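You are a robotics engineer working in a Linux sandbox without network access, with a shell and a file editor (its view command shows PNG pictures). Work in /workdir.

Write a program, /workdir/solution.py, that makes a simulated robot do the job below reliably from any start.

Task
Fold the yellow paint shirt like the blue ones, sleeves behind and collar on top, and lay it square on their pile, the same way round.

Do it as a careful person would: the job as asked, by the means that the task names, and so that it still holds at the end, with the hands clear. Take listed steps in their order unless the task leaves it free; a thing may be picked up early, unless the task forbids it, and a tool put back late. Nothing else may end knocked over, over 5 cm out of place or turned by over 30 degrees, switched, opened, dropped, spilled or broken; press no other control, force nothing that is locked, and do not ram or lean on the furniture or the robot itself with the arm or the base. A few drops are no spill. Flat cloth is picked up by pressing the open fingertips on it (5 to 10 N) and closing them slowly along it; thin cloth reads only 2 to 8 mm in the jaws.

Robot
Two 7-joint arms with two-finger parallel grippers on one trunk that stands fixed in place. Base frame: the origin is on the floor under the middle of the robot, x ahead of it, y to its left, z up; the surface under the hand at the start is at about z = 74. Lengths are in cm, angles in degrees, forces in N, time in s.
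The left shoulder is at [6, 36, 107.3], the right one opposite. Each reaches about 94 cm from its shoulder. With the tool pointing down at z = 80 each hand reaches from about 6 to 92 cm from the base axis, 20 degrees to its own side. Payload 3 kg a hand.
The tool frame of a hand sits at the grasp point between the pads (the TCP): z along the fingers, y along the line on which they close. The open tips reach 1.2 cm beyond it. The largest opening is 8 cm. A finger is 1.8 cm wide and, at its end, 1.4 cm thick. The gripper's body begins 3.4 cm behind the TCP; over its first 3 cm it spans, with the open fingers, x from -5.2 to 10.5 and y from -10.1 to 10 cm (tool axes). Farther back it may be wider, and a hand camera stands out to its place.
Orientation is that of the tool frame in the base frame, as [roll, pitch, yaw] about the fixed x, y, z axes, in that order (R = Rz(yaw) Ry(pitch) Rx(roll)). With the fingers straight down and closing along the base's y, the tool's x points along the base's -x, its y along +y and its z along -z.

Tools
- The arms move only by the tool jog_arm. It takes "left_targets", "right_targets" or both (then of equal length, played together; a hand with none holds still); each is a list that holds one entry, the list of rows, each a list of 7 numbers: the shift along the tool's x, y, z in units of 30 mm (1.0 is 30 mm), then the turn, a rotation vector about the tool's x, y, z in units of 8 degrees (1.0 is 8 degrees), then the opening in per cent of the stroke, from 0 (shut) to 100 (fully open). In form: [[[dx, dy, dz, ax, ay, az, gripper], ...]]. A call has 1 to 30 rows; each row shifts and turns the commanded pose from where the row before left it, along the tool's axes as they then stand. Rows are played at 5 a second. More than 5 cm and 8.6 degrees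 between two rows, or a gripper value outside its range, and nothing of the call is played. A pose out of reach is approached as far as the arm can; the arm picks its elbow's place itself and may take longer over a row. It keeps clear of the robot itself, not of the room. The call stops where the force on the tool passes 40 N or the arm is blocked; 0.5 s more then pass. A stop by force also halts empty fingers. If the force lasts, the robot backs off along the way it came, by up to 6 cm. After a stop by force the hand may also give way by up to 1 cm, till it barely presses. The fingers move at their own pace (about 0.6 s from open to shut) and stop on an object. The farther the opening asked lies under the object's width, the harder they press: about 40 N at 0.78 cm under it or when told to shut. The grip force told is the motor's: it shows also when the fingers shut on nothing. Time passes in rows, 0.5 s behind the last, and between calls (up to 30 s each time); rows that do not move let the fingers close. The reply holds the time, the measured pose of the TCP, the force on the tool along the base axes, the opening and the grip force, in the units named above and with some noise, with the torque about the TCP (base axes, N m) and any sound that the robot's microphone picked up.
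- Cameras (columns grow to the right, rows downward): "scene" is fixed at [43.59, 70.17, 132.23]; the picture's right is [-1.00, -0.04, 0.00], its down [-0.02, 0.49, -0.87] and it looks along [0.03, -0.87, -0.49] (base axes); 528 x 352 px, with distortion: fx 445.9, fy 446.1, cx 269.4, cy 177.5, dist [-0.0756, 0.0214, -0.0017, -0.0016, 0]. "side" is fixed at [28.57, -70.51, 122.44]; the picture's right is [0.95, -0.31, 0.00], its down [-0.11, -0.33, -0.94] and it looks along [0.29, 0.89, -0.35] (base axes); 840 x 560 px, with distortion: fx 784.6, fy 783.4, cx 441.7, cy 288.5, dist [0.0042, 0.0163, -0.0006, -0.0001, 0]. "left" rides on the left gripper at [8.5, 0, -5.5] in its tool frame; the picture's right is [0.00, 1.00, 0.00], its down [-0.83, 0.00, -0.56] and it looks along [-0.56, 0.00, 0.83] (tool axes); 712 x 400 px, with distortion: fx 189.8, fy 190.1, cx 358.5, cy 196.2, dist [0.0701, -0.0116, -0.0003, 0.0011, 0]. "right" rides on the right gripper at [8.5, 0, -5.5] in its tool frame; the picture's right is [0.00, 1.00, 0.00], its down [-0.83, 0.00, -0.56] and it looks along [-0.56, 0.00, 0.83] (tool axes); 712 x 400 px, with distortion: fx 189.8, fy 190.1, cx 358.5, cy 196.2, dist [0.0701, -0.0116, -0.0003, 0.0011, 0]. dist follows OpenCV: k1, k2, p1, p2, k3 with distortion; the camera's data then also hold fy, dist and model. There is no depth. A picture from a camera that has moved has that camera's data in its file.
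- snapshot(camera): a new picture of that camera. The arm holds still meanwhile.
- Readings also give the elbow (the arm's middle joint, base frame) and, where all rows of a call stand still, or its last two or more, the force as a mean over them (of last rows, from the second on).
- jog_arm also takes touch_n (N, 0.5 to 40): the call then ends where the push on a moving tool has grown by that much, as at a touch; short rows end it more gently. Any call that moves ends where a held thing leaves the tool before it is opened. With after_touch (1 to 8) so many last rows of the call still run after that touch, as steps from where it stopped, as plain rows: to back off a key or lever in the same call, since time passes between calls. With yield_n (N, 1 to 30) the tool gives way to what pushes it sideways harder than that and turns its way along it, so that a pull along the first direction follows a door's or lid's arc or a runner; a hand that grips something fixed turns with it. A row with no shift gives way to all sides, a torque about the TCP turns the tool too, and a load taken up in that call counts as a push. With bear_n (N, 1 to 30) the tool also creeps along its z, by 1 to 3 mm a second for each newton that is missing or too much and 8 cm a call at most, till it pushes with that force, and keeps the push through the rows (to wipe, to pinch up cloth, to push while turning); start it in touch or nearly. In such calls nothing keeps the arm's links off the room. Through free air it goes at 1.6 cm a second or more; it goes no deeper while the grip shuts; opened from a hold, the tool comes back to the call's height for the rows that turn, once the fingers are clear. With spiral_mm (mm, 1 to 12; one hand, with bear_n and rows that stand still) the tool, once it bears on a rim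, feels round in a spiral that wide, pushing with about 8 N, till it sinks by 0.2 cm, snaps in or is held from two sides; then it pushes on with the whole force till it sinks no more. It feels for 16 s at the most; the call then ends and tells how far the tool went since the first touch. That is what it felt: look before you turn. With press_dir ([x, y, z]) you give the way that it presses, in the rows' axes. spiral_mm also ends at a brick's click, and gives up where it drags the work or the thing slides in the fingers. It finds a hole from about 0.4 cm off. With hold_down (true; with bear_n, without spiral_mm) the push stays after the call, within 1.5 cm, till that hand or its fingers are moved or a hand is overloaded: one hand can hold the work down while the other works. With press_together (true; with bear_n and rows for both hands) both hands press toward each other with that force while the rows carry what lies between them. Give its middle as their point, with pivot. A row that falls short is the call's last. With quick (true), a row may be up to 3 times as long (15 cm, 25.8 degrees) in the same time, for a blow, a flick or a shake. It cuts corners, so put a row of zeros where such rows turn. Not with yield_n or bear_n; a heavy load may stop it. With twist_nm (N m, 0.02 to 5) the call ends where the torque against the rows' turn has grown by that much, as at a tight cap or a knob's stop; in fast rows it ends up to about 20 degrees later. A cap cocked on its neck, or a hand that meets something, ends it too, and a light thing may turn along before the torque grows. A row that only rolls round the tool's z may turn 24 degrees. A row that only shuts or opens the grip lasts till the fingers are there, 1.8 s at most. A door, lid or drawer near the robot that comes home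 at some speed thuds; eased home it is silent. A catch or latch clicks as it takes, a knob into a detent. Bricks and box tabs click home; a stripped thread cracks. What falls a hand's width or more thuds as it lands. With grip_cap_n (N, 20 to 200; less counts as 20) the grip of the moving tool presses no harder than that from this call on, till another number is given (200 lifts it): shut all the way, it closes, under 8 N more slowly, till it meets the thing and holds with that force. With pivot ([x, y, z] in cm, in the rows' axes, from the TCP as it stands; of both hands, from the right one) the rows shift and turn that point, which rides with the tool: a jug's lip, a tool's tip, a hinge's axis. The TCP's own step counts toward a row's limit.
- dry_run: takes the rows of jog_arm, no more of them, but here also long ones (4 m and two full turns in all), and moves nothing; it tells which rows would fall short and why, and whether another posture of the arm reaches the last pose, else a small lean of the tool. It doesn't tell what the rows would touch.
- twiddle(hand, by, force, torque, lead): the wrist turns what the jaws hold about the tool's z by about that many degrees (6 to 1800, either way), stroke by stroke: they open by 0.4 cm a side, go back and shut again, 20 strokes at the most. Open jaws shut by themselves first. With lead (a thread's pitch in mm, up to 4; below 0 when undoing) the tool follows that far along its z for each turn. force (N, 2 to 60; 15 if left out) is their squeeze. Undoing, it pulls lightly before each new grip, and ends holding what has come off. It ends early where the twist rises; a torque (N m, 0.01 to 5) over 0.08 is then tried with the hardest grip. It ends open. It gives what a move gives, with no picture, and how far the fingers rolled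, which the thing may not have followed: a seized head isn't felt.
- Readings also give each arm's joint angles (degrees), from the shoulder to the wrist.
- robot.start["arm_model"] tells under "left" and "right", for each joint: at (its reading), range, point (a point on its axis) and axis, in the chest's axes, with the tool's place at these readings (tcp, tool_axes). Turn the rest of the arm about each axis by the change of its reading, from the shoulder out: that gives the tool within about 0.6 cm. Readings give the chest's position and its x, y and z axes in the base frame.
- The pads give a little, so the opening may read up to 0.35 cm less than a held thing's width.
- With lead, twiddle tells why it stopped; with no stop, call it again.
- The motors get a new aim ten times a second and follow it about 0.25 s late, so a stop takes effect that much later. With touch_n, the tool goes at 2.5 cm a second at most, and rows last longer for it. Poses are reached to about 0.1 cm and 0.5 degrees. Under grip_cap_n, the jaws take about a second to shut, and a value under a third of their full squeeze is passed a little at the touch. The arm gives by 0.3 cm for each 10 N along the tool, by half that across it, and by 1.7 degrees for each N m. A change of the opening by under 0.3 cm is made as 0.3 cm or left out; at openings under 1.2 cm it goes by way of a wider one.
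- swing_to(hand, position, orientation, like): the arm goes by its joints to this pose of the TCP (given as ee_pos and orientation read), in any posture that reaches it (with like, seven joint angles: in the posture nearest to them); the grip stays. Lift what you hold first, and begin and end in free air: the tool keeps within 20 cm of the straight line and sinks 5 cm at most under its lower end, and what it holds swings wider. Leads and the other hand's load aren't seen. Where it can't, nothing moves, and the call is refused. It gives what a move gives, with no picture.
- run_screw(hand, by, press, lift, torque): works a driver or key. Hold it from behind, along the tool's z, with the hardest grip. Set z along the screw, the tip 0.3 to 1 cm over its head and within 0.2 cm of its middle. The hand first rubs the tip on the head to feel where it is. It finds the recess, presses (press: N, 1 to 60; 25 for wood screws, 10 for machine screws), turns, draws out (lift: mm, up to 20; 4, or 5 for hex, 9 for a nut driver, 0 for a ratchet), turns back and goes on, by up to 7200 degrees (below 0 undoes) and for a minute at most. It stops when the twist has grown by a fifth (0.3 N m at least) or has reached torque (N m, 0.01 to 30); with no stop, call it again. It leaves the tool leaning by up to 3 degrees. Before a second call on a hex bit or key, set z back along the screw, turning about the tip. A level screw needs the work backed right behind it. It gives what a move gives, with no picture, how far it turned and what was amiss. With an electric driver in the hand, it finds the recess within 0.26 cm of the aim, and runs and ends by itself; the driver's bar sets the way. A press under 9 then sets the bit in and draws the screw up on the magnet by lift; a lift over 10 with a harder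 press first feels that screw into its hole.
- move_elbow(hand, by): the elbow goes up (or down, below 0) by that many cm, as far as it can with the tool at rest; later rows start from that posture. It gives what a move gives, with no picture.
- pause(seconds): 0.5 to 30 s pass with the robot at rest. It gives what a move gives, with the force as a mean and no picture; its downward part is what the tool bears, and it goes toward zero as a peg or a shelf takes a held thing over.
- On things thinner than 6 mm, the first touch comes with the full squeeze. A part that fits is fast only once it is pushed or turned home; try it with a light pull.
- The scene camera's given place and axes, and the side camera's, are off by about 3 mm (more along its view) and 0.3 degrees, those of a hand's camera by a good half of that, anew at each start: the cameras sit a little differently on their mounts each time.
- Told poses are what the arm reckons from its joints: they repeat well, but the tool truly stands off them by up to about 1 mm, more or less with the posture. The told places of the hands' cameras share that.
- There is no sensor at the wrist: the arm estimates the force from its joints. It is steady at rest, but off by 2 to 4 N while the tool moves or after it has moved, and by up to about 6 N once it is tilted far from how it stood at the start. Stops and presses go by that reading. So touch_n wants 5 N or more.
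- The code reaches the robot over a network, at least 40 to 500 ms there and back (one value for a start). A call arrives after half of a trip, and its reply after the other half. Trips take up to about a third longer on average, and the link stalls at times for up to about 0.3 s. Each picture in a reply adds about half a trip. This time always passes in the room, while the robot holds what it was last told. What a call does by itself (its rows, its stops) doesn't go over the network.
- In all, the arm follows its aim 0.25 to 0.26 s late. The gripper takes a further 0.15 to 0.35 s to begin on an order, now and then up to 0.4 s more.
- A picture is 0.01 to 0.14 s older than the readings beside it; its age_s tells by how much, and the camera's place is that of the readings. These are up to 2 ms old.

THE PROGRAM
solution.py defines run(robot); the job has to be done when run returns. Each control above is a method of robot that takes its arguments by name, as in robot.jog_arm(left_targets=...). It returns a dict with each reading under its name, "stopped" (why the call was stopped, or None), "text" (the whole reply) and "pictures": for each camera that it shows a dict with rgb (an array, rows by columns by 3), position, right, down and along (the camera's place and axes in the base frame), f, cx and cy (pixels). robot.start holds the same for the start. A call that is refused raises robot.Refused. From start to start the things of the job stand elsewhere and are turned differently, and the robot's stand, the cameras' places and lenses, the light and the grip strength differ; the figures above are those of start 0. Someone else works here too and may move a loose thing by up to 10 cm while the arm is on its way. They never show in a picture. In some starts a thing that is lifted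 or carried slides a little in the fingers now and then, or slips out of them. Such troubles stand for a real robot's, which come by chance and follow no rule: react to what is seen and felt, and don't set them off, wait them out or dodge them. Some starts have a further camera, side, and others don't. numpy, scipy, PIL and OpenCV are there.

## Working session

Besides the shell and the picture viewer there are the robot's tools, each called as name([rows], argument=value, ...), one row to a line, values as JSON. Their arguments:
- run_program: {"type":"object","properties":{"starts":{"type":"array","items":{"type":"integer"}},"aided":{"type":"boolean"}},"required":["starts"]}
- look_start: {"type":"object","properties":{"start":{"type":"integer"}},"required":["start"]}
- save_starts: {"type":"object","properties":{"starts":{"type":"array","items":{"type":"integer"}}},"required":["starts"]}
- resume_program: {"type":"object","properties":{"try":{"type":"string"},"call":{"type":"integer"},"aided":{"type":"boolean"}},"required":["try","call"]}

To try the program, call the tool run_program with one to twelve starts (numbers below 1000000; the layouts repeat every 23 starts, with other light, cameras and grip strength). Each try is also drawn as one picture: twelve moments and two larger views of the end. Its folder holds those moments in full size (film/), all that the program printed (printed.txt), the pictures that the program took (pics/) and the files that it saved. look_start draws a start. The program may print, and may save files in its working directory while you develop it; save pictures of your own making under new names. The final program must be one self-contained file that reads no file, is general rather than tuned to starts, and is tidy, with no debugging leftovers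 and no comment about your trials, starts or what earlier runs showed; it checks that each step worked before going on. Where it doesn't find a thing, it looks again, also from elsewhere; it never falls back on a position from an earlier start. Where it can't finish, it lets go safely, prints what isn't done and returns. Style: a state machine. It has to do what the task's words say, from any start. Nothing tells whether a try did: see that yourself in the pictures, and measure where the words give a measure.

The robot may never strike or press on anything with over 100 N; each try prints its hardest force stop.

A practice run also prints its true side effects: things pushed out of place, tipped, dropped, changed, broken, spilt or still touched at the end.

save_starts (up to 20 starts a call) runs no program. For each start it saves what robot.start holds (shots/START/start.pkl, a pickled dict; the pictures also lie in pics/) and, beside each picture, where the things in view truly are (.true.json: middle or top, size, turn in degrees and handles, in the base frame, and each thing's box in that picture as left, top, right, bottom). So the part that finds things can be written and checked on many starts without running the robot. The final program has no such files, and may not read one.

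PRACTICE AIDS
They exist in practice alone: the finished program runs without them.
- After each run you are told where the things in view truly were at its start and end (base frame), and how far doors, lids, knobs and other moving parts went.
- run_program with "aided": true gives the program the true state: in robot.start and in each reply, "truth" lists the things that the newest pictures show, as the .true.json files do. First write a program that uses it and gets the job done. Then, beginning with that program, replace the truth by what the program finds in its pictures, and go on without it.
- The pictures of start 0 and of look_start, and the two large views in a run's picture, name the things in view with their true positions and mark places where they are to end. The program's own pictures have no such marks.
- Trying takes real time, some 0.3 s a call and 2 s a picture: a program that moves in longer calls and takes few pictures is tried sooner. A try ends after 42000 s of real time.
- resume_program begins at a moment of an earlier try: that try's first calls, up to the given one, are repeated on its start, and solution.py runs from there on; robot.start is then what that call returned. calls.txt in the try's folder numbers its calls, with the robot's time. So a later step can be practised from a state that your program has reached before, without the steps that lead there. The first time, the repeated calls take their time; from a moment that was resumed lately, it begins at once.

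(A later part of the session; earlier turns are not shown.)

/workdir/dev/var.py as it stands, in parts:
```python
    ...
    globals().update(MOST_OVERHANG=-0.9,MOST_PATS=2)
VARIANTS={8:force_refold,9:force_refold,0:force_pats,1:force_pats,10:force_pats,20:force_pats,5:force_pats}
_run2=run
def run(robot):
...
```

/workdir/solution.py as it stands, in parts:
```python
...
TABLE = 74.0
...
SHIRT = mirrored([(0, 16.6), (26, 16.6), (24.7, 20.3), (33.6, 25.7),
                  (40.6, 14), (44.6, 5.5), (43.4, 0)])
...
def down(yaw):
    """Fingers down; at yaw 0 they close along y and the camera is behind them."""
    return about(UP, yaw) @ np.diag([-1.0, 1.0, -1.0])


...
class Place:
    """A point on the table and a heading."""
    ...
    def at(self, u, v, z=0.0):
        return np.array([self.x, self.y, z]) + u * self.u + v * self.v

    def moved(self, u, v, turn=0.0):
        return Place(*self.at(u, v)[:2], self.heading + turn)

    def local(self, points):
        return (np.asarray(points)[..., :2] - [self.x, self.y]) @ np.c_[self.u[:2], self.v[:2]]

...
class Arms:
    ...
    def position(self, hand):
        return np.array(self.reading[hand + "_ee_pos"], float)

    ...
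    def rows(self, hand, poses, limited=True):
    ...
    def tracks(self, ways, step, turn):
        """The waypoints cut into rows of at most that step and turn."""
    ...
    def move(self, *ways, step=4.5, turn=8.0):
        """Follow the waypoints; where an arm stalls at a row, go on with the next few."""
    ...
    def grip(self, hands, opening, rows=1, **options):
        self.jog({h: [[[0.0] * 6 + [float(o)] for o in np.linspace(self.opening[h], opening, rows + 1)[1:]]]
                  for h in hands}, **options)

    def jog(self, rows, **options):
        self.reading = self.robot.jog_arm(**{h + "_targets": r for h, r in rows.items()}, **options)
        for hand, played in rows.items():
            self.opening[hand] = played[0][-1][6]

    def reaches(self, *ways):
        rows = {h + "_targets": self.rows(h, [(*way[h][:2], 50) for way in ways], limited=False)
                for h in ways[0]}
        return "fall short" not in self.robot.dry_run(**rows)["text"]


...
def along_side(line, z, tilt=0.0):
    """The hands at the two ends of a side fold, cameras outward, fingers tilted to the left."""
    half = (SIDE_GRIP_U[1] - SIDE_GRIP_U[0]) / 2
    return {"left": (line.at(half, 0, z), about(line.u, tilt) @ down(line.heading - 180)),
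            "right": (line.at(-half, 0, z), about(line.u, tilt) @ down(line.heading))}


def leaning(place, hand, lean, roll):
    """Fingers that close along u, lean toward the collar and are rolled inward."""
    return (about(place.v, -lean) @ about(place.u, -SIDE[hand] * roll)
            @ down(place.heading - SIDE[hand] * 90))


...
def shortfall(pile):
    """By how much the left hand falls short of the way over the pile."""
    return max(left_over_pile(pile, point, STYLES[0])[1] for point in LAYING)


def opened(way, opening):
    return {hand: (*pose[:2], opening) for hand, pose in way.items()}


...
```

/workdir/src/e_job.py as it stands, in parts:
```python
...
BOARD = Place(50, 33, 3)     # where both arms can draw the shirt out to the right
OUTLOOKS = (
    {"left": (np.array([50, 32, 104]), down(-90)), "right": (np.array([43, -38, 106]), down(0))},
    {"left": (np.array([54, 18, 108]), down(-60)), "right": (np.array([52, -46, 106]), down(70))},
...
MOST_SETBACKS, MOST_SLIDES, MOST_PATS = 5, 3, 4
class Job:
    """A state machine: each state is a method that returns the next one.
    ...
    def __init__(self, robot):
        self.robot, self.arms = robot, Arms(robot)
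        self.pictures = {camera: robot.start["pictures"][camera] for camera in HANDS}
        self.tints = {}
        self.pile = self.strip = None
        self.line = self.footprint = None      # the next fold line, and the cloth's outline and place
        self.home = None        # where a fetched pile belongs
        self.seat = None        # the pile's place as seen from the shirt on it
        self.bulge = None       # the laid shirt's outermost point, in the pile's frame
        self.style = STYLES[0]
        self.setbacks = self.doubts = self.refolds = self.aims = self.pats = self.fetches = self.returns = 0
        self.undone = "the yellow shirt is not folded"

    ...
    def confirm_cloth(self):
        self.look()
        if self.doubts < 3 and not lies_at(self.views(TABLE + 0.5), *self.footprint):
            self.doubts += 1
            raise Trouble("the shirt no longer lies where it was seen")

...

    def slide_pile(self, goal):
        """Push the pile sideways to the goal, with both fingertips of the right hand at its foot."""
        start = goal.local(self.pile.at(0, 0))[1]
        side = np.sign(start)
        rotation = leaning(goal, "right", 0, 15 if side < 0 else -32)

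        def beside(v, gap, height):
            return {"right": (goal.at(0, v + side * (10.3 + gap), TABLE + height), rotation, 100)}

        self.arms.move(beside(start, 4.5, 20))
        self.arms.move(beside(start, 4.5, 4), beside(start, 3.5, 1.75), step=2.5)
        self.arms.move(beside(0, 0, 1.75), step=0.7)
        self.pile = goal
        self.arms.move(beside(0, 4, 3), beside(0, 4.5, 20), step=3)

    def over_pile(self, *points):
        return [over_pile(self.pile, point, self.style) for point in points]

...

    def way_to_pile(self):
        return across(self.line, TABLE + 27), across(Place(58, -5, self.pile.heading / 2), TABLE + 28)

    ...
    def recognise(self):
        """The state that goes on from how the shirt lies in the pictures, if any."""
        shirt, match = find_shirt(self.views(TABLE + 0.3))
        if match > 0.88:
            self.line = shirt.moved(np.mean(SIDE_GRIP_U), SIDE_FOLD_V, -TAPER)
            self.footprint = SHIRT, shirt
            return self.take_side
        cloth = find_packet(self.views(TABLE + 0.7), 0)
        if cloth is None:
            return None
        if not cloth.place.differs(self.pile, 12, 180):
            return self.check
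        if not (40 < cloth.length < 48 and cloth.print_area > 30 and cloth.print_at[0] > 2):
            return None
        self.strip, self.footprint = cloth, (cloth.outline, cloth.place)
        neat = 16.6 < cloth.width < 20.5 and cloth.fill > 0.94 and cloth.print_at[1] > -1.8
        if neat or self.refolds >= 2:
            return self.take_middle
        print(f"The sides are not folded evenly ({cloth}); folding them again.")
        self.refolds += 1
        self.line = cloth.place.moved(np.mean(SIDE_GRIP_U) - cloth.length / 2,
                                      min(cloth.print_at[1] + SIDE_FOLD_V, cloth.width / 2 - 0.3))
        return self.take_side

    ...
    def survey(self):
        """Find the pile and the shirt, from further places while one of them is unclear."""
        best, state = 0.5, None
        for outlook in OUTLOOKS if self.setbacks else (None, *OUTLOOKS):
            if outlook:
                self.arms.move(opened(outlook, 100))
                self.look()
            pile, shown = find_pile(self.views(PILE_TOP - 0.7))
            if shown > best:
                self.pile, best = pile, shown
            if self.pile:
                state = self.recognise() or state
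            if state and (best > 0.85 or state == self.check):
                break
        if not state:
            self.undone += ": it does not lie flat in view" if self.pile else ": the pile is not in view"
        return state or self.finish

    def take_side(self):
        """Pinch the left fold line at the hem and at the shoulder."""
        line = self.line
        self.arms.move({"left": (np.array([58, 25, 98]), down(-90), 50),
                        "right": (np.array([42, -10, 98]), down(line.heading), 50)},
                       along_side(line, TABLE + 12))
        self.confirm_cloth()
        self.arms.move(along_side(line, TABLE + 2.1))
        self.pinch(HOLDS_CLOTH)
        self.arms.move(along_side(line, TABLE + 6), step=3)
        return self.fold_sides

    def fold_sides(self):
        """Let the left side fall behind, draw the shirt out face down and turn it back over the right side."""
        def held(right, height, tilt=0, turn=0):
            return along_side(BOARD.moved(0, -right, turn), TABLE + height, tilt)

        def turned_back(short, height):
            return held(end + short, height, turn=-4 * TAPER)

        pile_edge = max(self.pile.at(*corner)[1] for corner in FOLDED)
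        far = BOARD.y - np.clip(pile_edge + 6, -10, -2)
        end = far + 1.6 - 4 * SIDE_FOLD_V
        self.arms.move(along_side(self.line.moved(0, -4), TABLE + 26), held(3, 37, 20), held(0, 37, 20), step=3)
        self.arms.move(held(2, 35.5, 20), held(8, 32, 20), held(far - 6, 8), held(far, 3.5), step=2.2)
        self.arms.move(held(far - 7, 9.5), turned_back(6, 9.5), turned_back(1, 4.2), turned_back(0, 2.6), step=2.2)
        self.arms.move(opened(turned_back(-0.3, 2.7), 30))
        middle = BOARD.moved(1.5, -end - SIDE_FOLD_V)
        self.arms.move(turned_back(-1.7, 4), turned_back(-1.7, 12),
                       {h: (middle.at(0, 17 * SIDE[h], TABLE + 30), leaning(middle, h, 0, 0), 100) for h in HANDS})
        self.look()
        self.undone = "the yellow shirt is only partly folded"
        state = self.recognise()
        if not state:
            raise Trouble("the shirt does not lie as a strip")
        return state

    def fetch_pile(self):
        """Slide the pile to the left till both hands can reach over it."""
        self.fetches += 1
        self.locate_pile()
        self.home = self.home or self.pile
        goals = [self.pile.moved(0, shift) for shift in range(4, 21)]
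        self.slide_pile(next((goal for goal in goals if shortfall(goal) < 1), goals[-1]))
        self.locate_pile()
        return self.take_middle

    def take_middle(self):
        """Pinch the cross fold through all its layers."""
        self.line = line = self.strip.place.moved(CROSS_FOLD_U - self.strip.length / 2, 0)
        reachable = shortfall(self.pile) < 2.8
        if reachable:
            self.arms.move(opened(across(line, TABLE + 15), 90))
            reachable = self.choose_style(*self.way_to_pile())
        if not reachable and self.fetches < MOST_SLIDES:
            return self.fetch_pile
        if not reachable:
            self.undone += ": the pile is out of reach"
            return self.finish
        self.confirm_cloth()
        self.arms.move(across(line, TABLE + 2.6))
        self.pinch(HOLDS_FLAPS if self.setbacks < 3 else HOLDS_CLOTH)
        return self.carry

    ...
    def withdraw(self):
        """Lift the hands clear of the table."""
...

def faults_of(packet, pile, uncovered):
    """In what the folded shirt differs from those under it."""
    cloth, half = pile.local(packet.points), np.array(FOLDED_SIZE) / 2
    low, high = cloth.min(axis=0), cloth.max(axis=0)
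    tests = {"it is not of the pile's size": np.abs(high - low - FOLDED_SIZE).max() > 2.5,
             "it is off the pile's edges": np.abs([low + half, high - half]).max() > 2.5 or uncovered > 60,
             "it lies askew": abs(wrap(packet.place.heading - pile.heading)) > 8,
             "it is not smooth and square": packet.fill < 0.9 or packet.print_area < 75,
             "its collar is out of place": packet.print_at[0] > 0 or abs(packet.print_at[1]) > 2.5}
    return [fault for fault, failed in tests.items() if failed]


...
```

View /workdir/dev/m1.png

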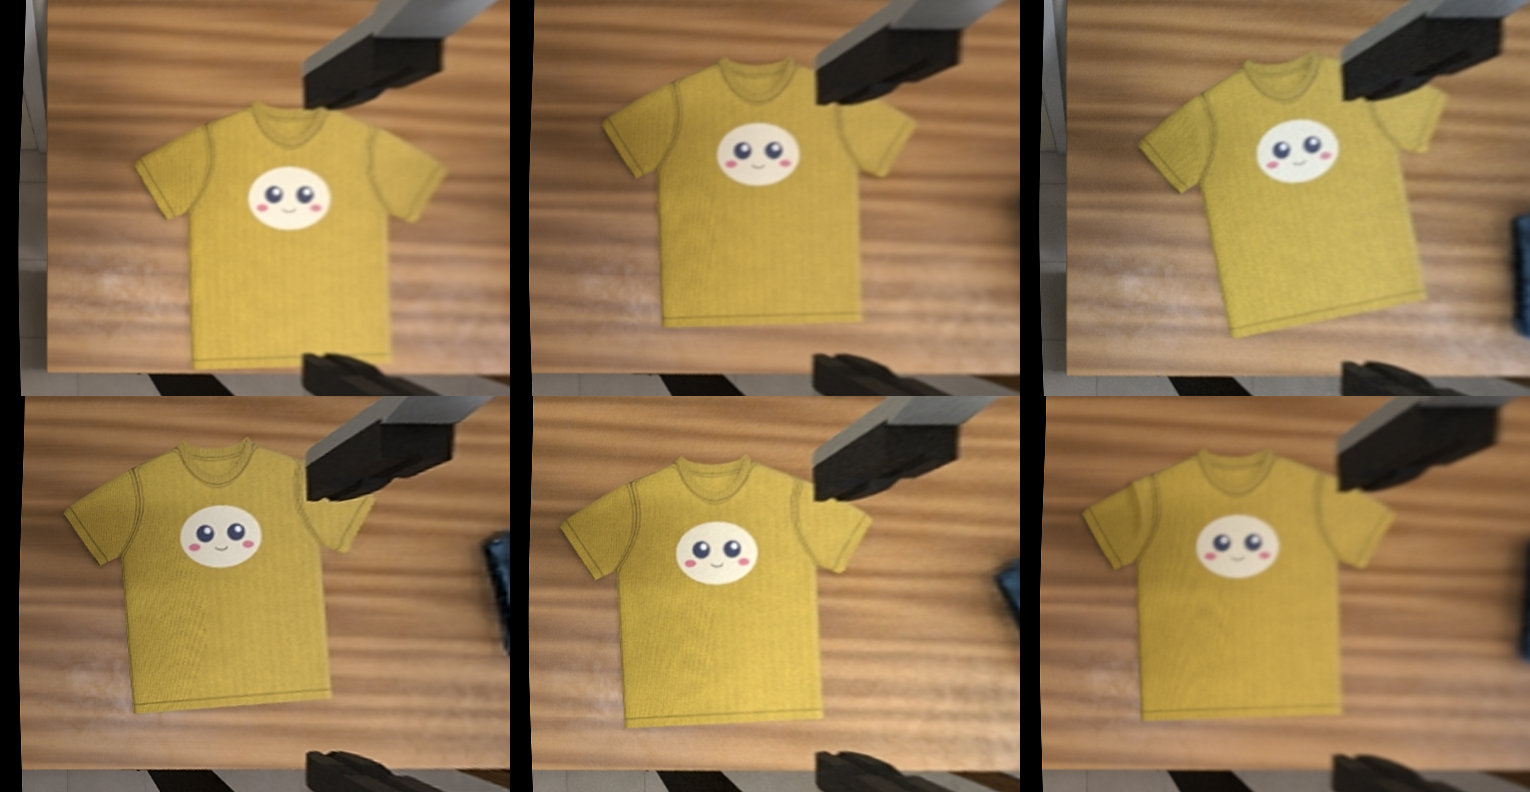

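```bash
cd /workdir && python3 - <<'E'
def sub(fn, a, b):
    s=open(fn).read(); assert s.count(a)==1,(fn,a,s.count(a)); open(fn,'w').write(s.replace(a,b))
F='src/e_job.py'
s=open(F).read()
a=s.index('    def slide_pile'); b=s.index('    def over_pile(self')
s=s[:a]+'''    def slide_pile(self, goal):
        """Push the pile to the goal, with both fingertips of the right hand at the foot of one side."""
        start, end = goal.local(self.pile.at(0, 0)), np.zeros(2)
        behind = np.array([slant_of(start), np.sign(start[1])])
        rotation = leaning(goal, "right", 0, 15 if start[1] < 0 else -32)

        def beside(middle, gap, height):
            return {"right": (goal.at(*middle + (10.3 + gap) * behind, TABLE + height), rotation, 100)}

        self.arms.move(beside(start, 4.5, 20))
        self.arms.move(beside(start, 4.5, 4), beside(start, 3.5, 1.75), step=2.5)
        self.arms.move(beside(end, 0, 1.75), step=0.7)
        self.pile = goal
        self.arms.move(beside(end, 4, 3), beside(end, 4.5, 20), step=3)

'''+s[b:]
open(F,'w').write(s)
sub(F,'''        goals = [self.pile.moved(0, shift) for shift in range(4, 21)]
        self.slide_pile(next((goal for goal in goals if shortfall(goal) < 1), goals[-1]))
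''','''        way = self.pile.local(EASY_PILE)
        goals = [self.pile.moved(slant_of(way) * shift, shift) for shift in np.arange(4, max(way[1] - 6, 5))]
        self.slide_pile(min(goals, key=lambda goal: max(shortfall(goal), 0.9)))
''')
sub(F,'''        if not reachable and self.fetches < MOST_SLIDES:
''','''        if not reachable and self.fetches < MOST_SLIDES and self.pile.local(EASY_PILE)[1] > 10:
''')
sub(F,'''def faults_of(''','''def slant_of(way):
    """How far the pile goes along u for each cm to the side, within what a push at its side allows."""
    return np.clip(way[0] / max(abs(way[1]), 1), -0.35, 0.35)


def faults_of(''')
sub(F,'''OUTLOOKS = (
''','''EASY_SHIRT = Place(31, 8, 0)     # where both arms take the open shirt with ease
EASY_PILE = (50, -15)        # toward where a far pile is slid
DRAWN_AT = (29, 16)          # where on the open shirt the fingertips draw it along
OUTLOOKS = (
''')
sub(F,'''        line = self.line
        self.arms.move({"left": (np.array([58, 25, 98]), down(-90), 50),
                        "right": (np.array([42, -10, 98]), down(line.heading), 50)},
                       along_side(line, TABLE + 12))
        self.confirm_cloth()
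''','''        line = self.line
        approach = ({"left": (np.array([58, 25, 98]), down(-90), 50),
                     "right": (np.array([42, -10, 98]), down(line.heading), 50)}, along_side(line, TABLE + 12))
        reachable = self.arms.reaches(*approach, along_side(line, TABLE + 1.5), self.side_lifted())
        if not reachable and self.strip is None and self.draws < MOST_SLIDES:
            return self.draw_nearer
        self.arms.move(*approach)
        self.confirm_cloth()
''')
sub(F,'''        self.arms.move(along_side(self.line.moved(0, -4), TABLE + 26), held(3''','''        self.arms.move(self.side_lifted(), held(3''')
sub(F,'''    def way_to_pile(self):''','''    def side_lifted(self):
        return along_side(self.line.moved(0, -4), TABLE + 26)

    def way_to_pile(self):''')
sub(F,'''            self.footprint = SHIRT, shirt
''','''            self.strip, self.footprint = None, (SHIRT, shirt)
''')
sub(F,'''OUTLOOKS if self.setbacks else''','''OUTLOOKS if self.setbacks or self.draws else''')
sub(F,'''    def take_side(self):
''','''    def draw_nearer(self):
        """Draw the open shirt along under the left fingertips, to where both hands can take it."""
        def over(shirt, z):
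            return {"left": (shirt.at(*DRAWN_AT, z), down(shirt.heading - 90), 100)}

        self.draws += 1
        arms, shirt = self.arms, self.footprint[1]
        arms.move({**opened(OUTLOOKS[0], 100), **over(shirt, TABLE + 16)})
        self.confirm_cloth()
        arms.move(over(shirt, TABLE + 2.1))
        arms.grip(["left"], 100, rows=5, bear_n=5)
        track = arms.tracks([over(EASY_SHIRT, arms.position("left")[2])], step=0.8, turn=0.8)["left"]
        arms.jog({"left": arms.rows("left", track[:30])}, bear_n=5)
        self.withdraw()
        return self.survey

    def take_side(self):
''')
sub(F,'''        self.setbacks = self.doubts = self.refolds = self.aims = self.pats = self.fetches = self.returns = 0
''','''        self.setbacks = self.doubts = self.draws = self.refolds = 0
        self.fetches = self.aims = self.pats = self.returns = 0
''')
s=open('dev/var.py').read()
a=s.index('VARIANTS='); b=s.index('_run2=run')
s=s[:a]+'''def force_draw():
    f=Job.take_side
    def take_side(self): return f(self) if self.draws else self.draw_nearer
    Job.take_side=take_side
def force_fetch(n):
    f=Job.take_middle; g=shortfall
    def take_middle(self):
        if not self.fetches:
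            y=self.pile.y; globals()['shortfall']=lambda p: max(0,n-(p.y-y))
            return self.fetch_pile
        globals()['shortfall']=g
        return f(self)
    Job.take_middle=take_middle
VARIANTS={21:force_draw,18:force_draw,7:force_draw,9:force_draw,17:lambda:force_fetch(12),22:lambda:force_fetch(14),2:lambda:force_fetch(10),10:lambda:force_fetch(8)}
'''+s[b:]
open('dev/var.py','w').write(s)
E
dev/build.sh dev/debug.py dev/layouts.py dev/var.py; python3 -c "
import solution" 2>&1 | tail -3; rm -f log.txt; python3 -c "
for s in (6921,6918,6907,6909,6917,6922,6902,6910,6914,6915,6916,6906): print(s,s%23,end='; ')"
```

```text
built
6921 21; 6918 18; 6907 7; 6909 9; 6917 17; 6922 22; 6902 2; 6910 10; 6914 14; 6915 15; 6916 16; 6906 6; 
```

run_program(starts=[6921,6918,6907,6909,6917,6922,6902,6910,6914,6915,6916,6906], aided=true)

```text
start 6921: the program ran to its end; ended at 100 s after 47 calls; force stops 0; side effects: none; picture: runs/029_start6921/film.png
truly, at the start (base frame, cm): yellow paint shirt middle [57.6, -6.0, 74.2], its own corners (two of the hem, then the upper outer ends) [[33.5, 9.2, 74.2], [35.5, -24.0, 74.2], [70.5, -30.6, 74.3], [67.6, 19.8, 74.3]], the middle of its top edge [77.9, -4.9, 74.2], 100% lying open; folded blue paint shirt middle [42.6, -40.2, 77.1], turned -87.0 degrees; folded blue paint shirt middle [43.7, -39.6, 75.0], turned -89.0 degrees
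truly, at the end (base frame, cm): yellow paint shirt middle [41.7, -40.4, 79.7], its own corners (two of the hem, then the upper outer ends) [[50.3, -37.6, 78.8], [49.2, -41.8, 78.9], [45.8, -41.0, 78.6], [47.3, -45.8, 80.3]], the middle of its top edge [53.1, -39.6, 78.3], 27% lying open; folded blue paint shirt middle [42.6, -40.2, 77.1], turned -87.0 degrees; folded blue paint shirt middle [43.7, -39.6, 75.0], turned -89.0 degrees
The folded shirt measures 21.6 by 18.0 cm at (42.3, -40.4) at 2.2 degrees; the pile is at (42.7, -40.1) at 3.2 degrees.
Done: the yellow shirt lies folded on the pile.

start 6918: the program ran to its end; ended at 90 s after 47 calls; force stops 0; side effects: none; picture: runs/029_start6918/film.png
truly, at the start (base frame, cm): yellow paint shirt middle [55.5, 0.7, 74.2], its own corners (two of the hem, then the upper outer ends) [[35.5, 21.1, 74.2], [29.8, -11.7, 74.2], [62.5, -26.1, 74.3], [71.1, 23.6, 74.3]], the middle of its top edge [75.5, -2.8, 74.2], 100% lying open; folded blue paint shirt middle [47.0, -44.4, 77.1], turned -77.0 degrees; folded blue paint shirt middle [48.1, -43.2, 75.0], turned -80.0 degrees
truly, at the end (base frame, cm): yellow paint shirt middle [46.4, -44.1, 79.7], its own corners (two of the hem, then the upper outer ends) [[52.5, -40.0, 79.7], [53.5, -41.7, 79.2], [51.6, -40.1, 78.6], [53.1, -47.2, 80.8]], the middle of its top edge [57.3, -41.4, 78.3], 28% lying open; folded blue paint shirt middle [47.0, -44.4, 77.1], turned -77.0 degrees; folded blue paint shirt middle [48.1, -43.2, 75.0], turned -80.0 degrees
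truly, parts that move: door lever turns from 0 (shut) to 40 (open) degrees: -0 at the start, -0 to -0 on the way, -0 at the end
The folded shirt measures 21.5 by 19.1 cm at (46.7, -44.4) at 16.4 degrees; the pile is at (46.9, -44.0) at 14.9 degrees.
Done: the yellow shirt lies folded on the pile.

start 6907: the program ran to its end; ended at 86 s after 47 calls; force stops 0; side effects: none; picture: runs/029_start6907/film.png
truly, at the start (base frame, cm): yellow paint shirt middle [58.6, 10.3, 74.2], its own corners (two of the hem, then the upper outer ends) [[31.0, 17.4, 74.2], [43.0, -13.6, 74.2], [78.4, -9.0, 74.3], [60.1, 38.0, 74.3]], the middle of its top edge [77.5, 17.7, 74.2], 100% lying open; folded blue paint shirt middle [49.5, -37.3, 77.1], turned -65.0 degrees; folded blue paint shirt middle [50.2, -36.7, 75.0], turned -68.0 degrees
truly, at the end (base frame, cm): yellow paint shirt middle [49.0, -37.4, 79.8], its own corners (two of the hem, then the upper outer ends) [[54.2, -27.4, 78.6], [55.7, -36.6, 78.4], [52.8, -32.1, 79.0], [56.4, -40.9, 80.9]], the middle of its top edge [58.2, -31.7, 78.3], 27% lying open; folded blue paint shirt middle [49.5, -37.3, 77.1], turned -65.0 degrees; folded blue paint shirt middle [50.2, -36.7, 75.0], turned -68.0 degrees
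truly, parts that move: door lever turns from 0 (shut) to 40 (open) degrees: -0 at the start, -0 to -0 on the way, -0 at the end
The folded shirt measures 21.2 by 18.8 cm at (49.4, -37.0) at 23.6 degrees; the pile is at (49.5, -37.3) at 24.1 degrees.
Done: the yellow shirt lies folded on the pile.

start 6909: the program ran to its end; ended at 206 s after 85 calls; force stops 0; side effects: none; picture: runs/029_start6909/film.png
truly, at the start (base frame, cm): yellow paint shirt middle [56.3, 12.5, 74.2], its own corners (two of the hem, then the upper outer ends) [[40.0, 35.9, 74.2], [28.9, 4.5, 74.2], [58.7, -15.1, 74.3], [75.5, 32.5, 74.3]], the middle of its top edge [75.4, 5.8, 74.2], 100% lying open; folded blue paint shirt middle [47.5, -37.7, 77.1], turned -90.0 degrees; folded blue paint shirt middle [48.5, -37.4, 75.0], turned -92.0 degrees
truly, at the end (base frame, cm): yellow paint shirt middle [52.0, 14.2, 74.9], its own corners (two of the hem, then the upper outer ends) [[31.0, 18.3, 74.2], [33.2, 10.3, 74.2], [63.4, 17.8, 74.1], [61.4, 7.4, 74.5]], the middle of its top edge [68.9, 18.1, 74.2], 44% lying open; folded blue paint shirt middle [47.5, -37.7, 77.1], turned -90.0 degrees; folded blue paint shirt middle [48.5, -37.4, 75.0], turned -92.0 degrees
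The sides are not folded evenly (41.9 by 17.1 cm at (51.3, 14.8) at 0.5 degrees); folding them again.
The sides are not folded evenly (41.3 by 18.3 cm at (51.1, 15.3) at 0.0 degrees); folding them again.
Setback in carry: a move ended 24.8 cm short.
Not done: the yellow shirt is only partly folded: it does not lie flat in view.

start 6917: the program ran to its end; ended at 107 s after 50 calls; force stops 0; side effects: none; picture: runs/029_start6917/film.png
truly, at the start (base frame, cm): yellow paint shirt middle [53.6, 14.8, 74.2], its own corners (two of the hem, then the upper outer ends) [[30.4, 31.4, 74.2], [30.5, -1.9, 74.2], [65.0, -10.3, 74.2], [65.0, 40.1, 74.2]], the middle of its top edge [73.9, 14.9, 74.2], 100% lying open; folded blue paint shirt middle [53.7, -36.7, 77.1], turned -113.0 degrees; folded blue paint shirt middle [54.6, -36.3, 75.0], turned -116.0 degrees
truly, at the end (base frame, cm): yellow paint shirt middle [51.0, -36.7, 79.6], its own corners (two of the hem, then the upper outer ends) [[59.2, -37.9, 78.4], [57.1, -40.5, 79.3], [55.4, -37.3, 79.2], [52.7, -44.6, 79.7]], the middle of its top edge [61.6, -42.4, 78.3], 28% lying open; folded blue paint shirt middle [52.0, -36.6, 77.1], turned -115.0 degrees; folded blue paint shirt middle [52.8, -36.3, 75.0], turned -116.0 degrees
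The folded shirt measures 22.3 by 18.3 cm at (56.2, -27.0) at -23.6 degrees; the pile is at (56.7, -26.4) at -21.1 degrees.
The folded shirt measures 22.3 by 18.3 cm at (51.6, -37.2) at -28.8 degrees; the pile is at (52.1, -36.6) at -26.3 degrees.
Done: the yellow shirt lies folded on the pile.

start 6922: the program ran to its end; ended at 124 s after 61 calls; force stops 0; side effects: none; picture: runs/029_start6922/film.png
truly, at the start (base frame, cm): yellow paint shirt middle [57.1, 7.4, 74.2], its own corners (two of the hem, then the upper outer ends) [[31.2, 19.3, 74.2], [37.6, -13.4, 74.2], [73.3, -15.1, 74.3], [63.4, 34.4, 74.3]], the middle of its top edge [77.0, 11.4, 74.2], 100% lying open; folded blue paint shirt middle [51.5, -39.3, 77.1], turned -110.0 degrees; folded blue paint shirt middle [52.4, -38.9, 75.0], turned -113.0 degrees
truly, at the end (base frame, cm): yellow paint shirt middle [48.6, -39.0, 79.6], its own corners (two of the hem, then the upper outer ends) [[56.5, -38.7, 79.0], [54.9, -43.8, 78.6], [55.2, -39.9, 78.3], [51.5, -46.0, 81.1]], the middle of its top edge [59.6, -44.2, 78.3], 28% lying open; folded blue paint shirt middle [49.3, -38.9, 77.1], turned -113.0 degrees; folded blue paint shirt middle [50.2, -38.8, 75.0], turned -114.0 degrees
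The folded shirt measures 21.9 by 19.1 cm at (54.3, -27.3) at -20.9 degrees; the pile is at (54.5, -26.7) at -18.4 degrees.
The folded shirt measures 22.0 by 18.0 cm at (54.5, -27.0) at -18.4 degrees; the pile is at (54.5, -26.7) at -18.4 degrees.
The folded shirt measures 22.2 by 18.2 cm at (49.4, -39.2) at -23.0 degrees; the pile is at (49.4, -39.0) at -23.0 degrees.
Done: the yellow shirt lies folded on the pile.

start 6902: the program ran to its end; ended at 114 s after 50 calls; force stops 0; side effects: none; picture: runs/029_start6902/film.png
truly, at the start (base frame, cm): yellow paint shirt middle [53.1, 6.8, 74.2], its own corners (two of the hem, then the upper outer ends) [[27.8, 19.9, 74.2], [32.6, -13.0, 74.2], [68.1, -16.5, 74.3], [60.8, 33.4, 74.3]], the middle of its top edge [73.2, 9.8, 74.2], 100% lying open; folded blue paint shirt middle [53.1, -45.6, 77.1], turned -62.0 degrees; folded blue paint shirt middle [53.8, -45.1, 75.0], turned -64.0 degrees
truly, at the end (base frame, cm): yellow paint shirt middle [53.1, -46.0, 79.7], its own corners (two of the hem, then the upper outer ends) [[59.2, -40.2, 78.8], [59.6, -45.5, 78.9], [59.5, -44.0, 78.6], [60.8, -47.7, 80.9]], the middle of its top edge [63.0, -40.2, 78.3], 27% lying open; folded blue paint shirt middle [53.6, -46.1, 77.1], turned -65.0 degrees; folded blue paint shirt middle [54.2, -46.0, 75.0], turned -65.0 degrees
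truly, parts that move: door lever turns from 0 (shut) to 40 (open) degrees: -0 at the start, -0 to -0 on the way, -0 at the end
The folded shirt measures 21.4 by 18.0 cm at (49.6, -36.7) at 34.7 degrees; the pile is at (49.9, -37.1) at 29.2 degrees.
The folded shirt measures 21.4 by 17.9 cm at (53.5, -45.6) at 29.8 degrees; the pile is at (53.7, -46.0) at 24.3 degrees.
Done: the yellow shirt lies folded on the pile.

start 6910: the program ran to its end; ended at 117 s after 50 calls; force stops 0; side effects: none; picture: runs/029_start6910/film.png
truly, at the start (base frame, cm): yellow paint shirt middle [51.3, -7.8, 74.2], its own corners (two of the hem, then the upper outer ends) [[28.6, 9.4, 74.2], [27.7, -23.8, 74.2], [62.1, -33.3, 74.3], [63.4, 17.1, 74.3]], the middle of its top edge [71.6, -8.3, 74.2], 100% lying open; folded blue paint shirt middle [43.3, -48.7, 77.1], turned -95.0 degrees; folded blue paint shirt middle [44.3, -48.9, 75.0], turned -98.0 degrees
truly, at the end (base frame, cm): yellow paint shirt middle [41.9, -48.6, 79.7], its own corners (two of the hem, then the upper outer ends) [[50.3, -45.7, 78.3], [49.0, -50.0, 79.5], [46.5, -47.7, 79.3], [47.1, -53.8, 80.6]], the middle of its top edge [53.6, -49.5, 78.3], 27% lying open; folded blue paint shirt middle [42.7, -49.1, 77.1], turned -98.0 degrees; folded blue paint shirt middle [43.6, -49.5, 75.0], turned -98.0 degrees
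truly, parts that move: door lever turns from 0 (shut) to 40 (open) degrees: -0 at the start, -0 to -0 on the way, -0 at the end
The folded shirt measures 21.8 by 18.5 cm at (43.9, -40.6) at -1.2 degrees; the pile is at (44.0, -40.6) at 0.8 degrees.
The folded shirt measures 21.9 by 18.4 cm at (42.6, -48.9) at -3.8 degrees; the pile is at (42.8, -49.0) at -1.8 degrees.
Done: the yellow shirt lies folded on the pile.

start 6914: the program ran to its end; ended at 120 s after 50 calls; force stops 0; side effects: none; picture: runs/029_start6914/film.png
truly, at the start (base frame, cm): yellow paint shirt middle [52.3, 2.6, 74.2], its own corners (two of the hem, then the upper outer ends) [[29.4, 19.7, 74.2], [28.9, -13.6, 74.2], [63.4, -22.8, 74.3], [64.2, 27.6, 74.3]], the middle of its top edge [72.6, 2.3, 74.2], 100% lying open; folded blue paint shirt middle [54.1, -46.3, 77.1], turned -107.0 degrees; folded blue paint shirt middle [55.1, -46.2, 75.0], turned -109.0 degrees
truly, at the end (base frame, cm): yellow paint shirt middle [52.1, -45.9, 79.8], its own corners (two of the hem, then the upper outer ends) [[61.2, -46.4, 78.9], [57.3, -49.3, 78.6], [55.5, -46.8, 79.3], [55.6, -52.7, 80.8]], the middle of its top edge [63.8, -47.6, 78.5], 27% lying open; folded blue paint shirt middle [52.5, -46.4, 77.1], turned -109.0 degrees; folded blue paint shirt middle [53.5, -46.5, 75.0], turned -110.0 degrees
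The folded shirt measures 21.6 by 17.6 cm at (55.2, -38.1) at -8.8 degrees; the pile is at (55.3, -38.7) at -14.3 degrees.
The folded shirt measures 21.6 by 17.7 cm at (52.7, -45.8) at -13.2 degrees; the pile is at (52.7, -46.4) at -18.8 degrees.
Done: the yellow shirt lies folded on the pile.

start 6915: the program ran to its end; ended at 100 s after 50 calls; force stops 0; side effects: none; picture: runs/029_start6915/film.png
truly, at the start (base frame, cm): yellow paint shirt middle [54.2, 0.7, 74.2], its own corners (two of the hem, then the upper outer ends) [[30.8, 17.0, 74.2], [31.3, -16.3, 74.2], [66.1, -24.3, 74.3], [65.3, 26.1, 74.3]], the middle of its top edge [74.5, 1.1, 74.2], 100% lying open; folded blue paint shirt middle [60.7, -50.6, 77.1], turned -85.0 degrees; folded blue paint shirt middle [61.9, -49.9, 75.0], turned -87.0 degrees
truly, at the end (base frame, cm): yellow paint shirt middle [59.4, -52.0, 79.7], its own corners (two of the hem, then the upper outer ends) [[65.6, -49.2, 78.8], [65.3, -53.7, 78.7], [63.3, -52.3, 78.2], [64.6, -58.2, 80.2]], the middle of its top edge [70.4, -50.2, 78.8], 26% lying open; folded blue paint shirt middle [59.9, -51.5, 77.1], turned -87.0 degrees; folded blue paint shirt middle [61.1, -51.1, 75.0], turned -88.0 degrees
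truly, parts that move: door lever turns from 0 (shut) to 40 (open) degrees: -0 at the start, -0 to -0 on the way, -0 at the end
The folded shirt measures 21.4 by 17.7 cm at (59.2, -40.6) at 5.7 degrees; the pile is at (59.2, -40.3) at 5.2 degrees.
The folded shirt measures 21.5 by 17.5 cm at (59.9, -51.9) at 0.3 degrees; the pile is at (59.9, -51.6) at -0.2 degrees.
Done: the yellow shirt lies folded on the pile.

start 6916: the program ran to its end; ended at 83 s after 34 calls; force stops 0; side effects: none; picture: runs/029_start6916/film.png
truly, at the start (base frame, cm): yellow paint shirt middle [50.7, 1.7, 74.2], its own corners (two of the hem, then the upper outer ends) [[27.0, 17.6, 74.2], [28.1, -15.7, 74.2], [63.0, -23.0, 74.3], [60.9, 27.1, 74.3]], the middle of its top edge [70.9, 2.5, 74.2], 100% lying open; folded blue paint shirt middle [53.8, -41.2, 77.1], turned -64.0 degrees; folded blue paint shirt middle [54.5, -40.7, 75.0], turned -67.0 degrees
truly, at the end (base frame, cm): yellow paint shirt middle [53.1, -41.2, 79.7], its own corners (two of the hem, then the upper outer ends) [[59.2, -35.8, 78.6], [59.8, -39.0, 78.6], [56.9, -38.3, 78.8], [60.1, -44.2, 80.6]], the middle of its top edge [62.8, -35.7, 78.3], 28% lying open; folded blue paint shirt middle [53.8, -41.2, 77.1], turned -64.0 degrees; folded blue paint shirt middle [54.5, -40.7, 75.0], turned -67.0 degrees
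truly, parts that move: door lever turns from 0 (shut) to 40 (open) degrees: -0 at the start, -0 to -0 on the way, -0 at the end
The folded shirt measures 21.5 by 18.5 cm at (53.3, -40.8) at 24.4 degrees; the pile is at (53.9, -41.2) at 24.4 degrees.
Done: the yellow shirt lies folded on the pile.

start 6906: the program ran to its end; ended at 71 s after 37 calls; force stops 0; side effects: none; picture: runs/029_start6906/film.png
truly, at the start (base frame, cm): yellow paint shirt middle [49.6, 0.6, 74.2], its own corners (two of the hem, then the upper outer ends) [[27.0, 18.0, 74.2], [26.0, -15.3, 74.2], [60.3, -25.0, 74.3], [61.9, 25.5, 74.3]], the middle of its top edge [69.9, 0.0, 74.2], 100% lying open; folded blue paint shirt middle [43.7, -43.1, 77.1], turned -94.0 degrees; folded blue paint shirt middle [44.6, -43.2, 75.0], turned -97.0 degrees
truly, at the end (base frame, cm): yellow paint shirt middle [43.0, -43.0, 79.6], its own corners (two of the hem, then the upper outer ends) [[49.9, -41.1, 79.1], [50.6, -45.4, 79.3], [49.3, -41.4, 79.1], [48.6, -48.4, 80.4]], the middle of its top edge [54.2, -42.9, 78.3], 28% lying open; folded blue paint shirt middle [43.6, -43.1, 77.1], turned -94.0 degrees; folded blue paint shirt middle [44.6, -43.2, 75.0], turned -97.0 degrees
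truly, parts that move: door lever turns from 0 (shut) to 40 (open) degrees: -0 at the start, -0 to -0 on the way, -0 at the end
The folded shirt measures 21.5 by 19.2 cm at (43.2, -43.6) at -2.4 degrees; the pile is at (43.7, -43.0) at -3.9 degrees.
Done: the yellow shirt lies folded on the pile.
```

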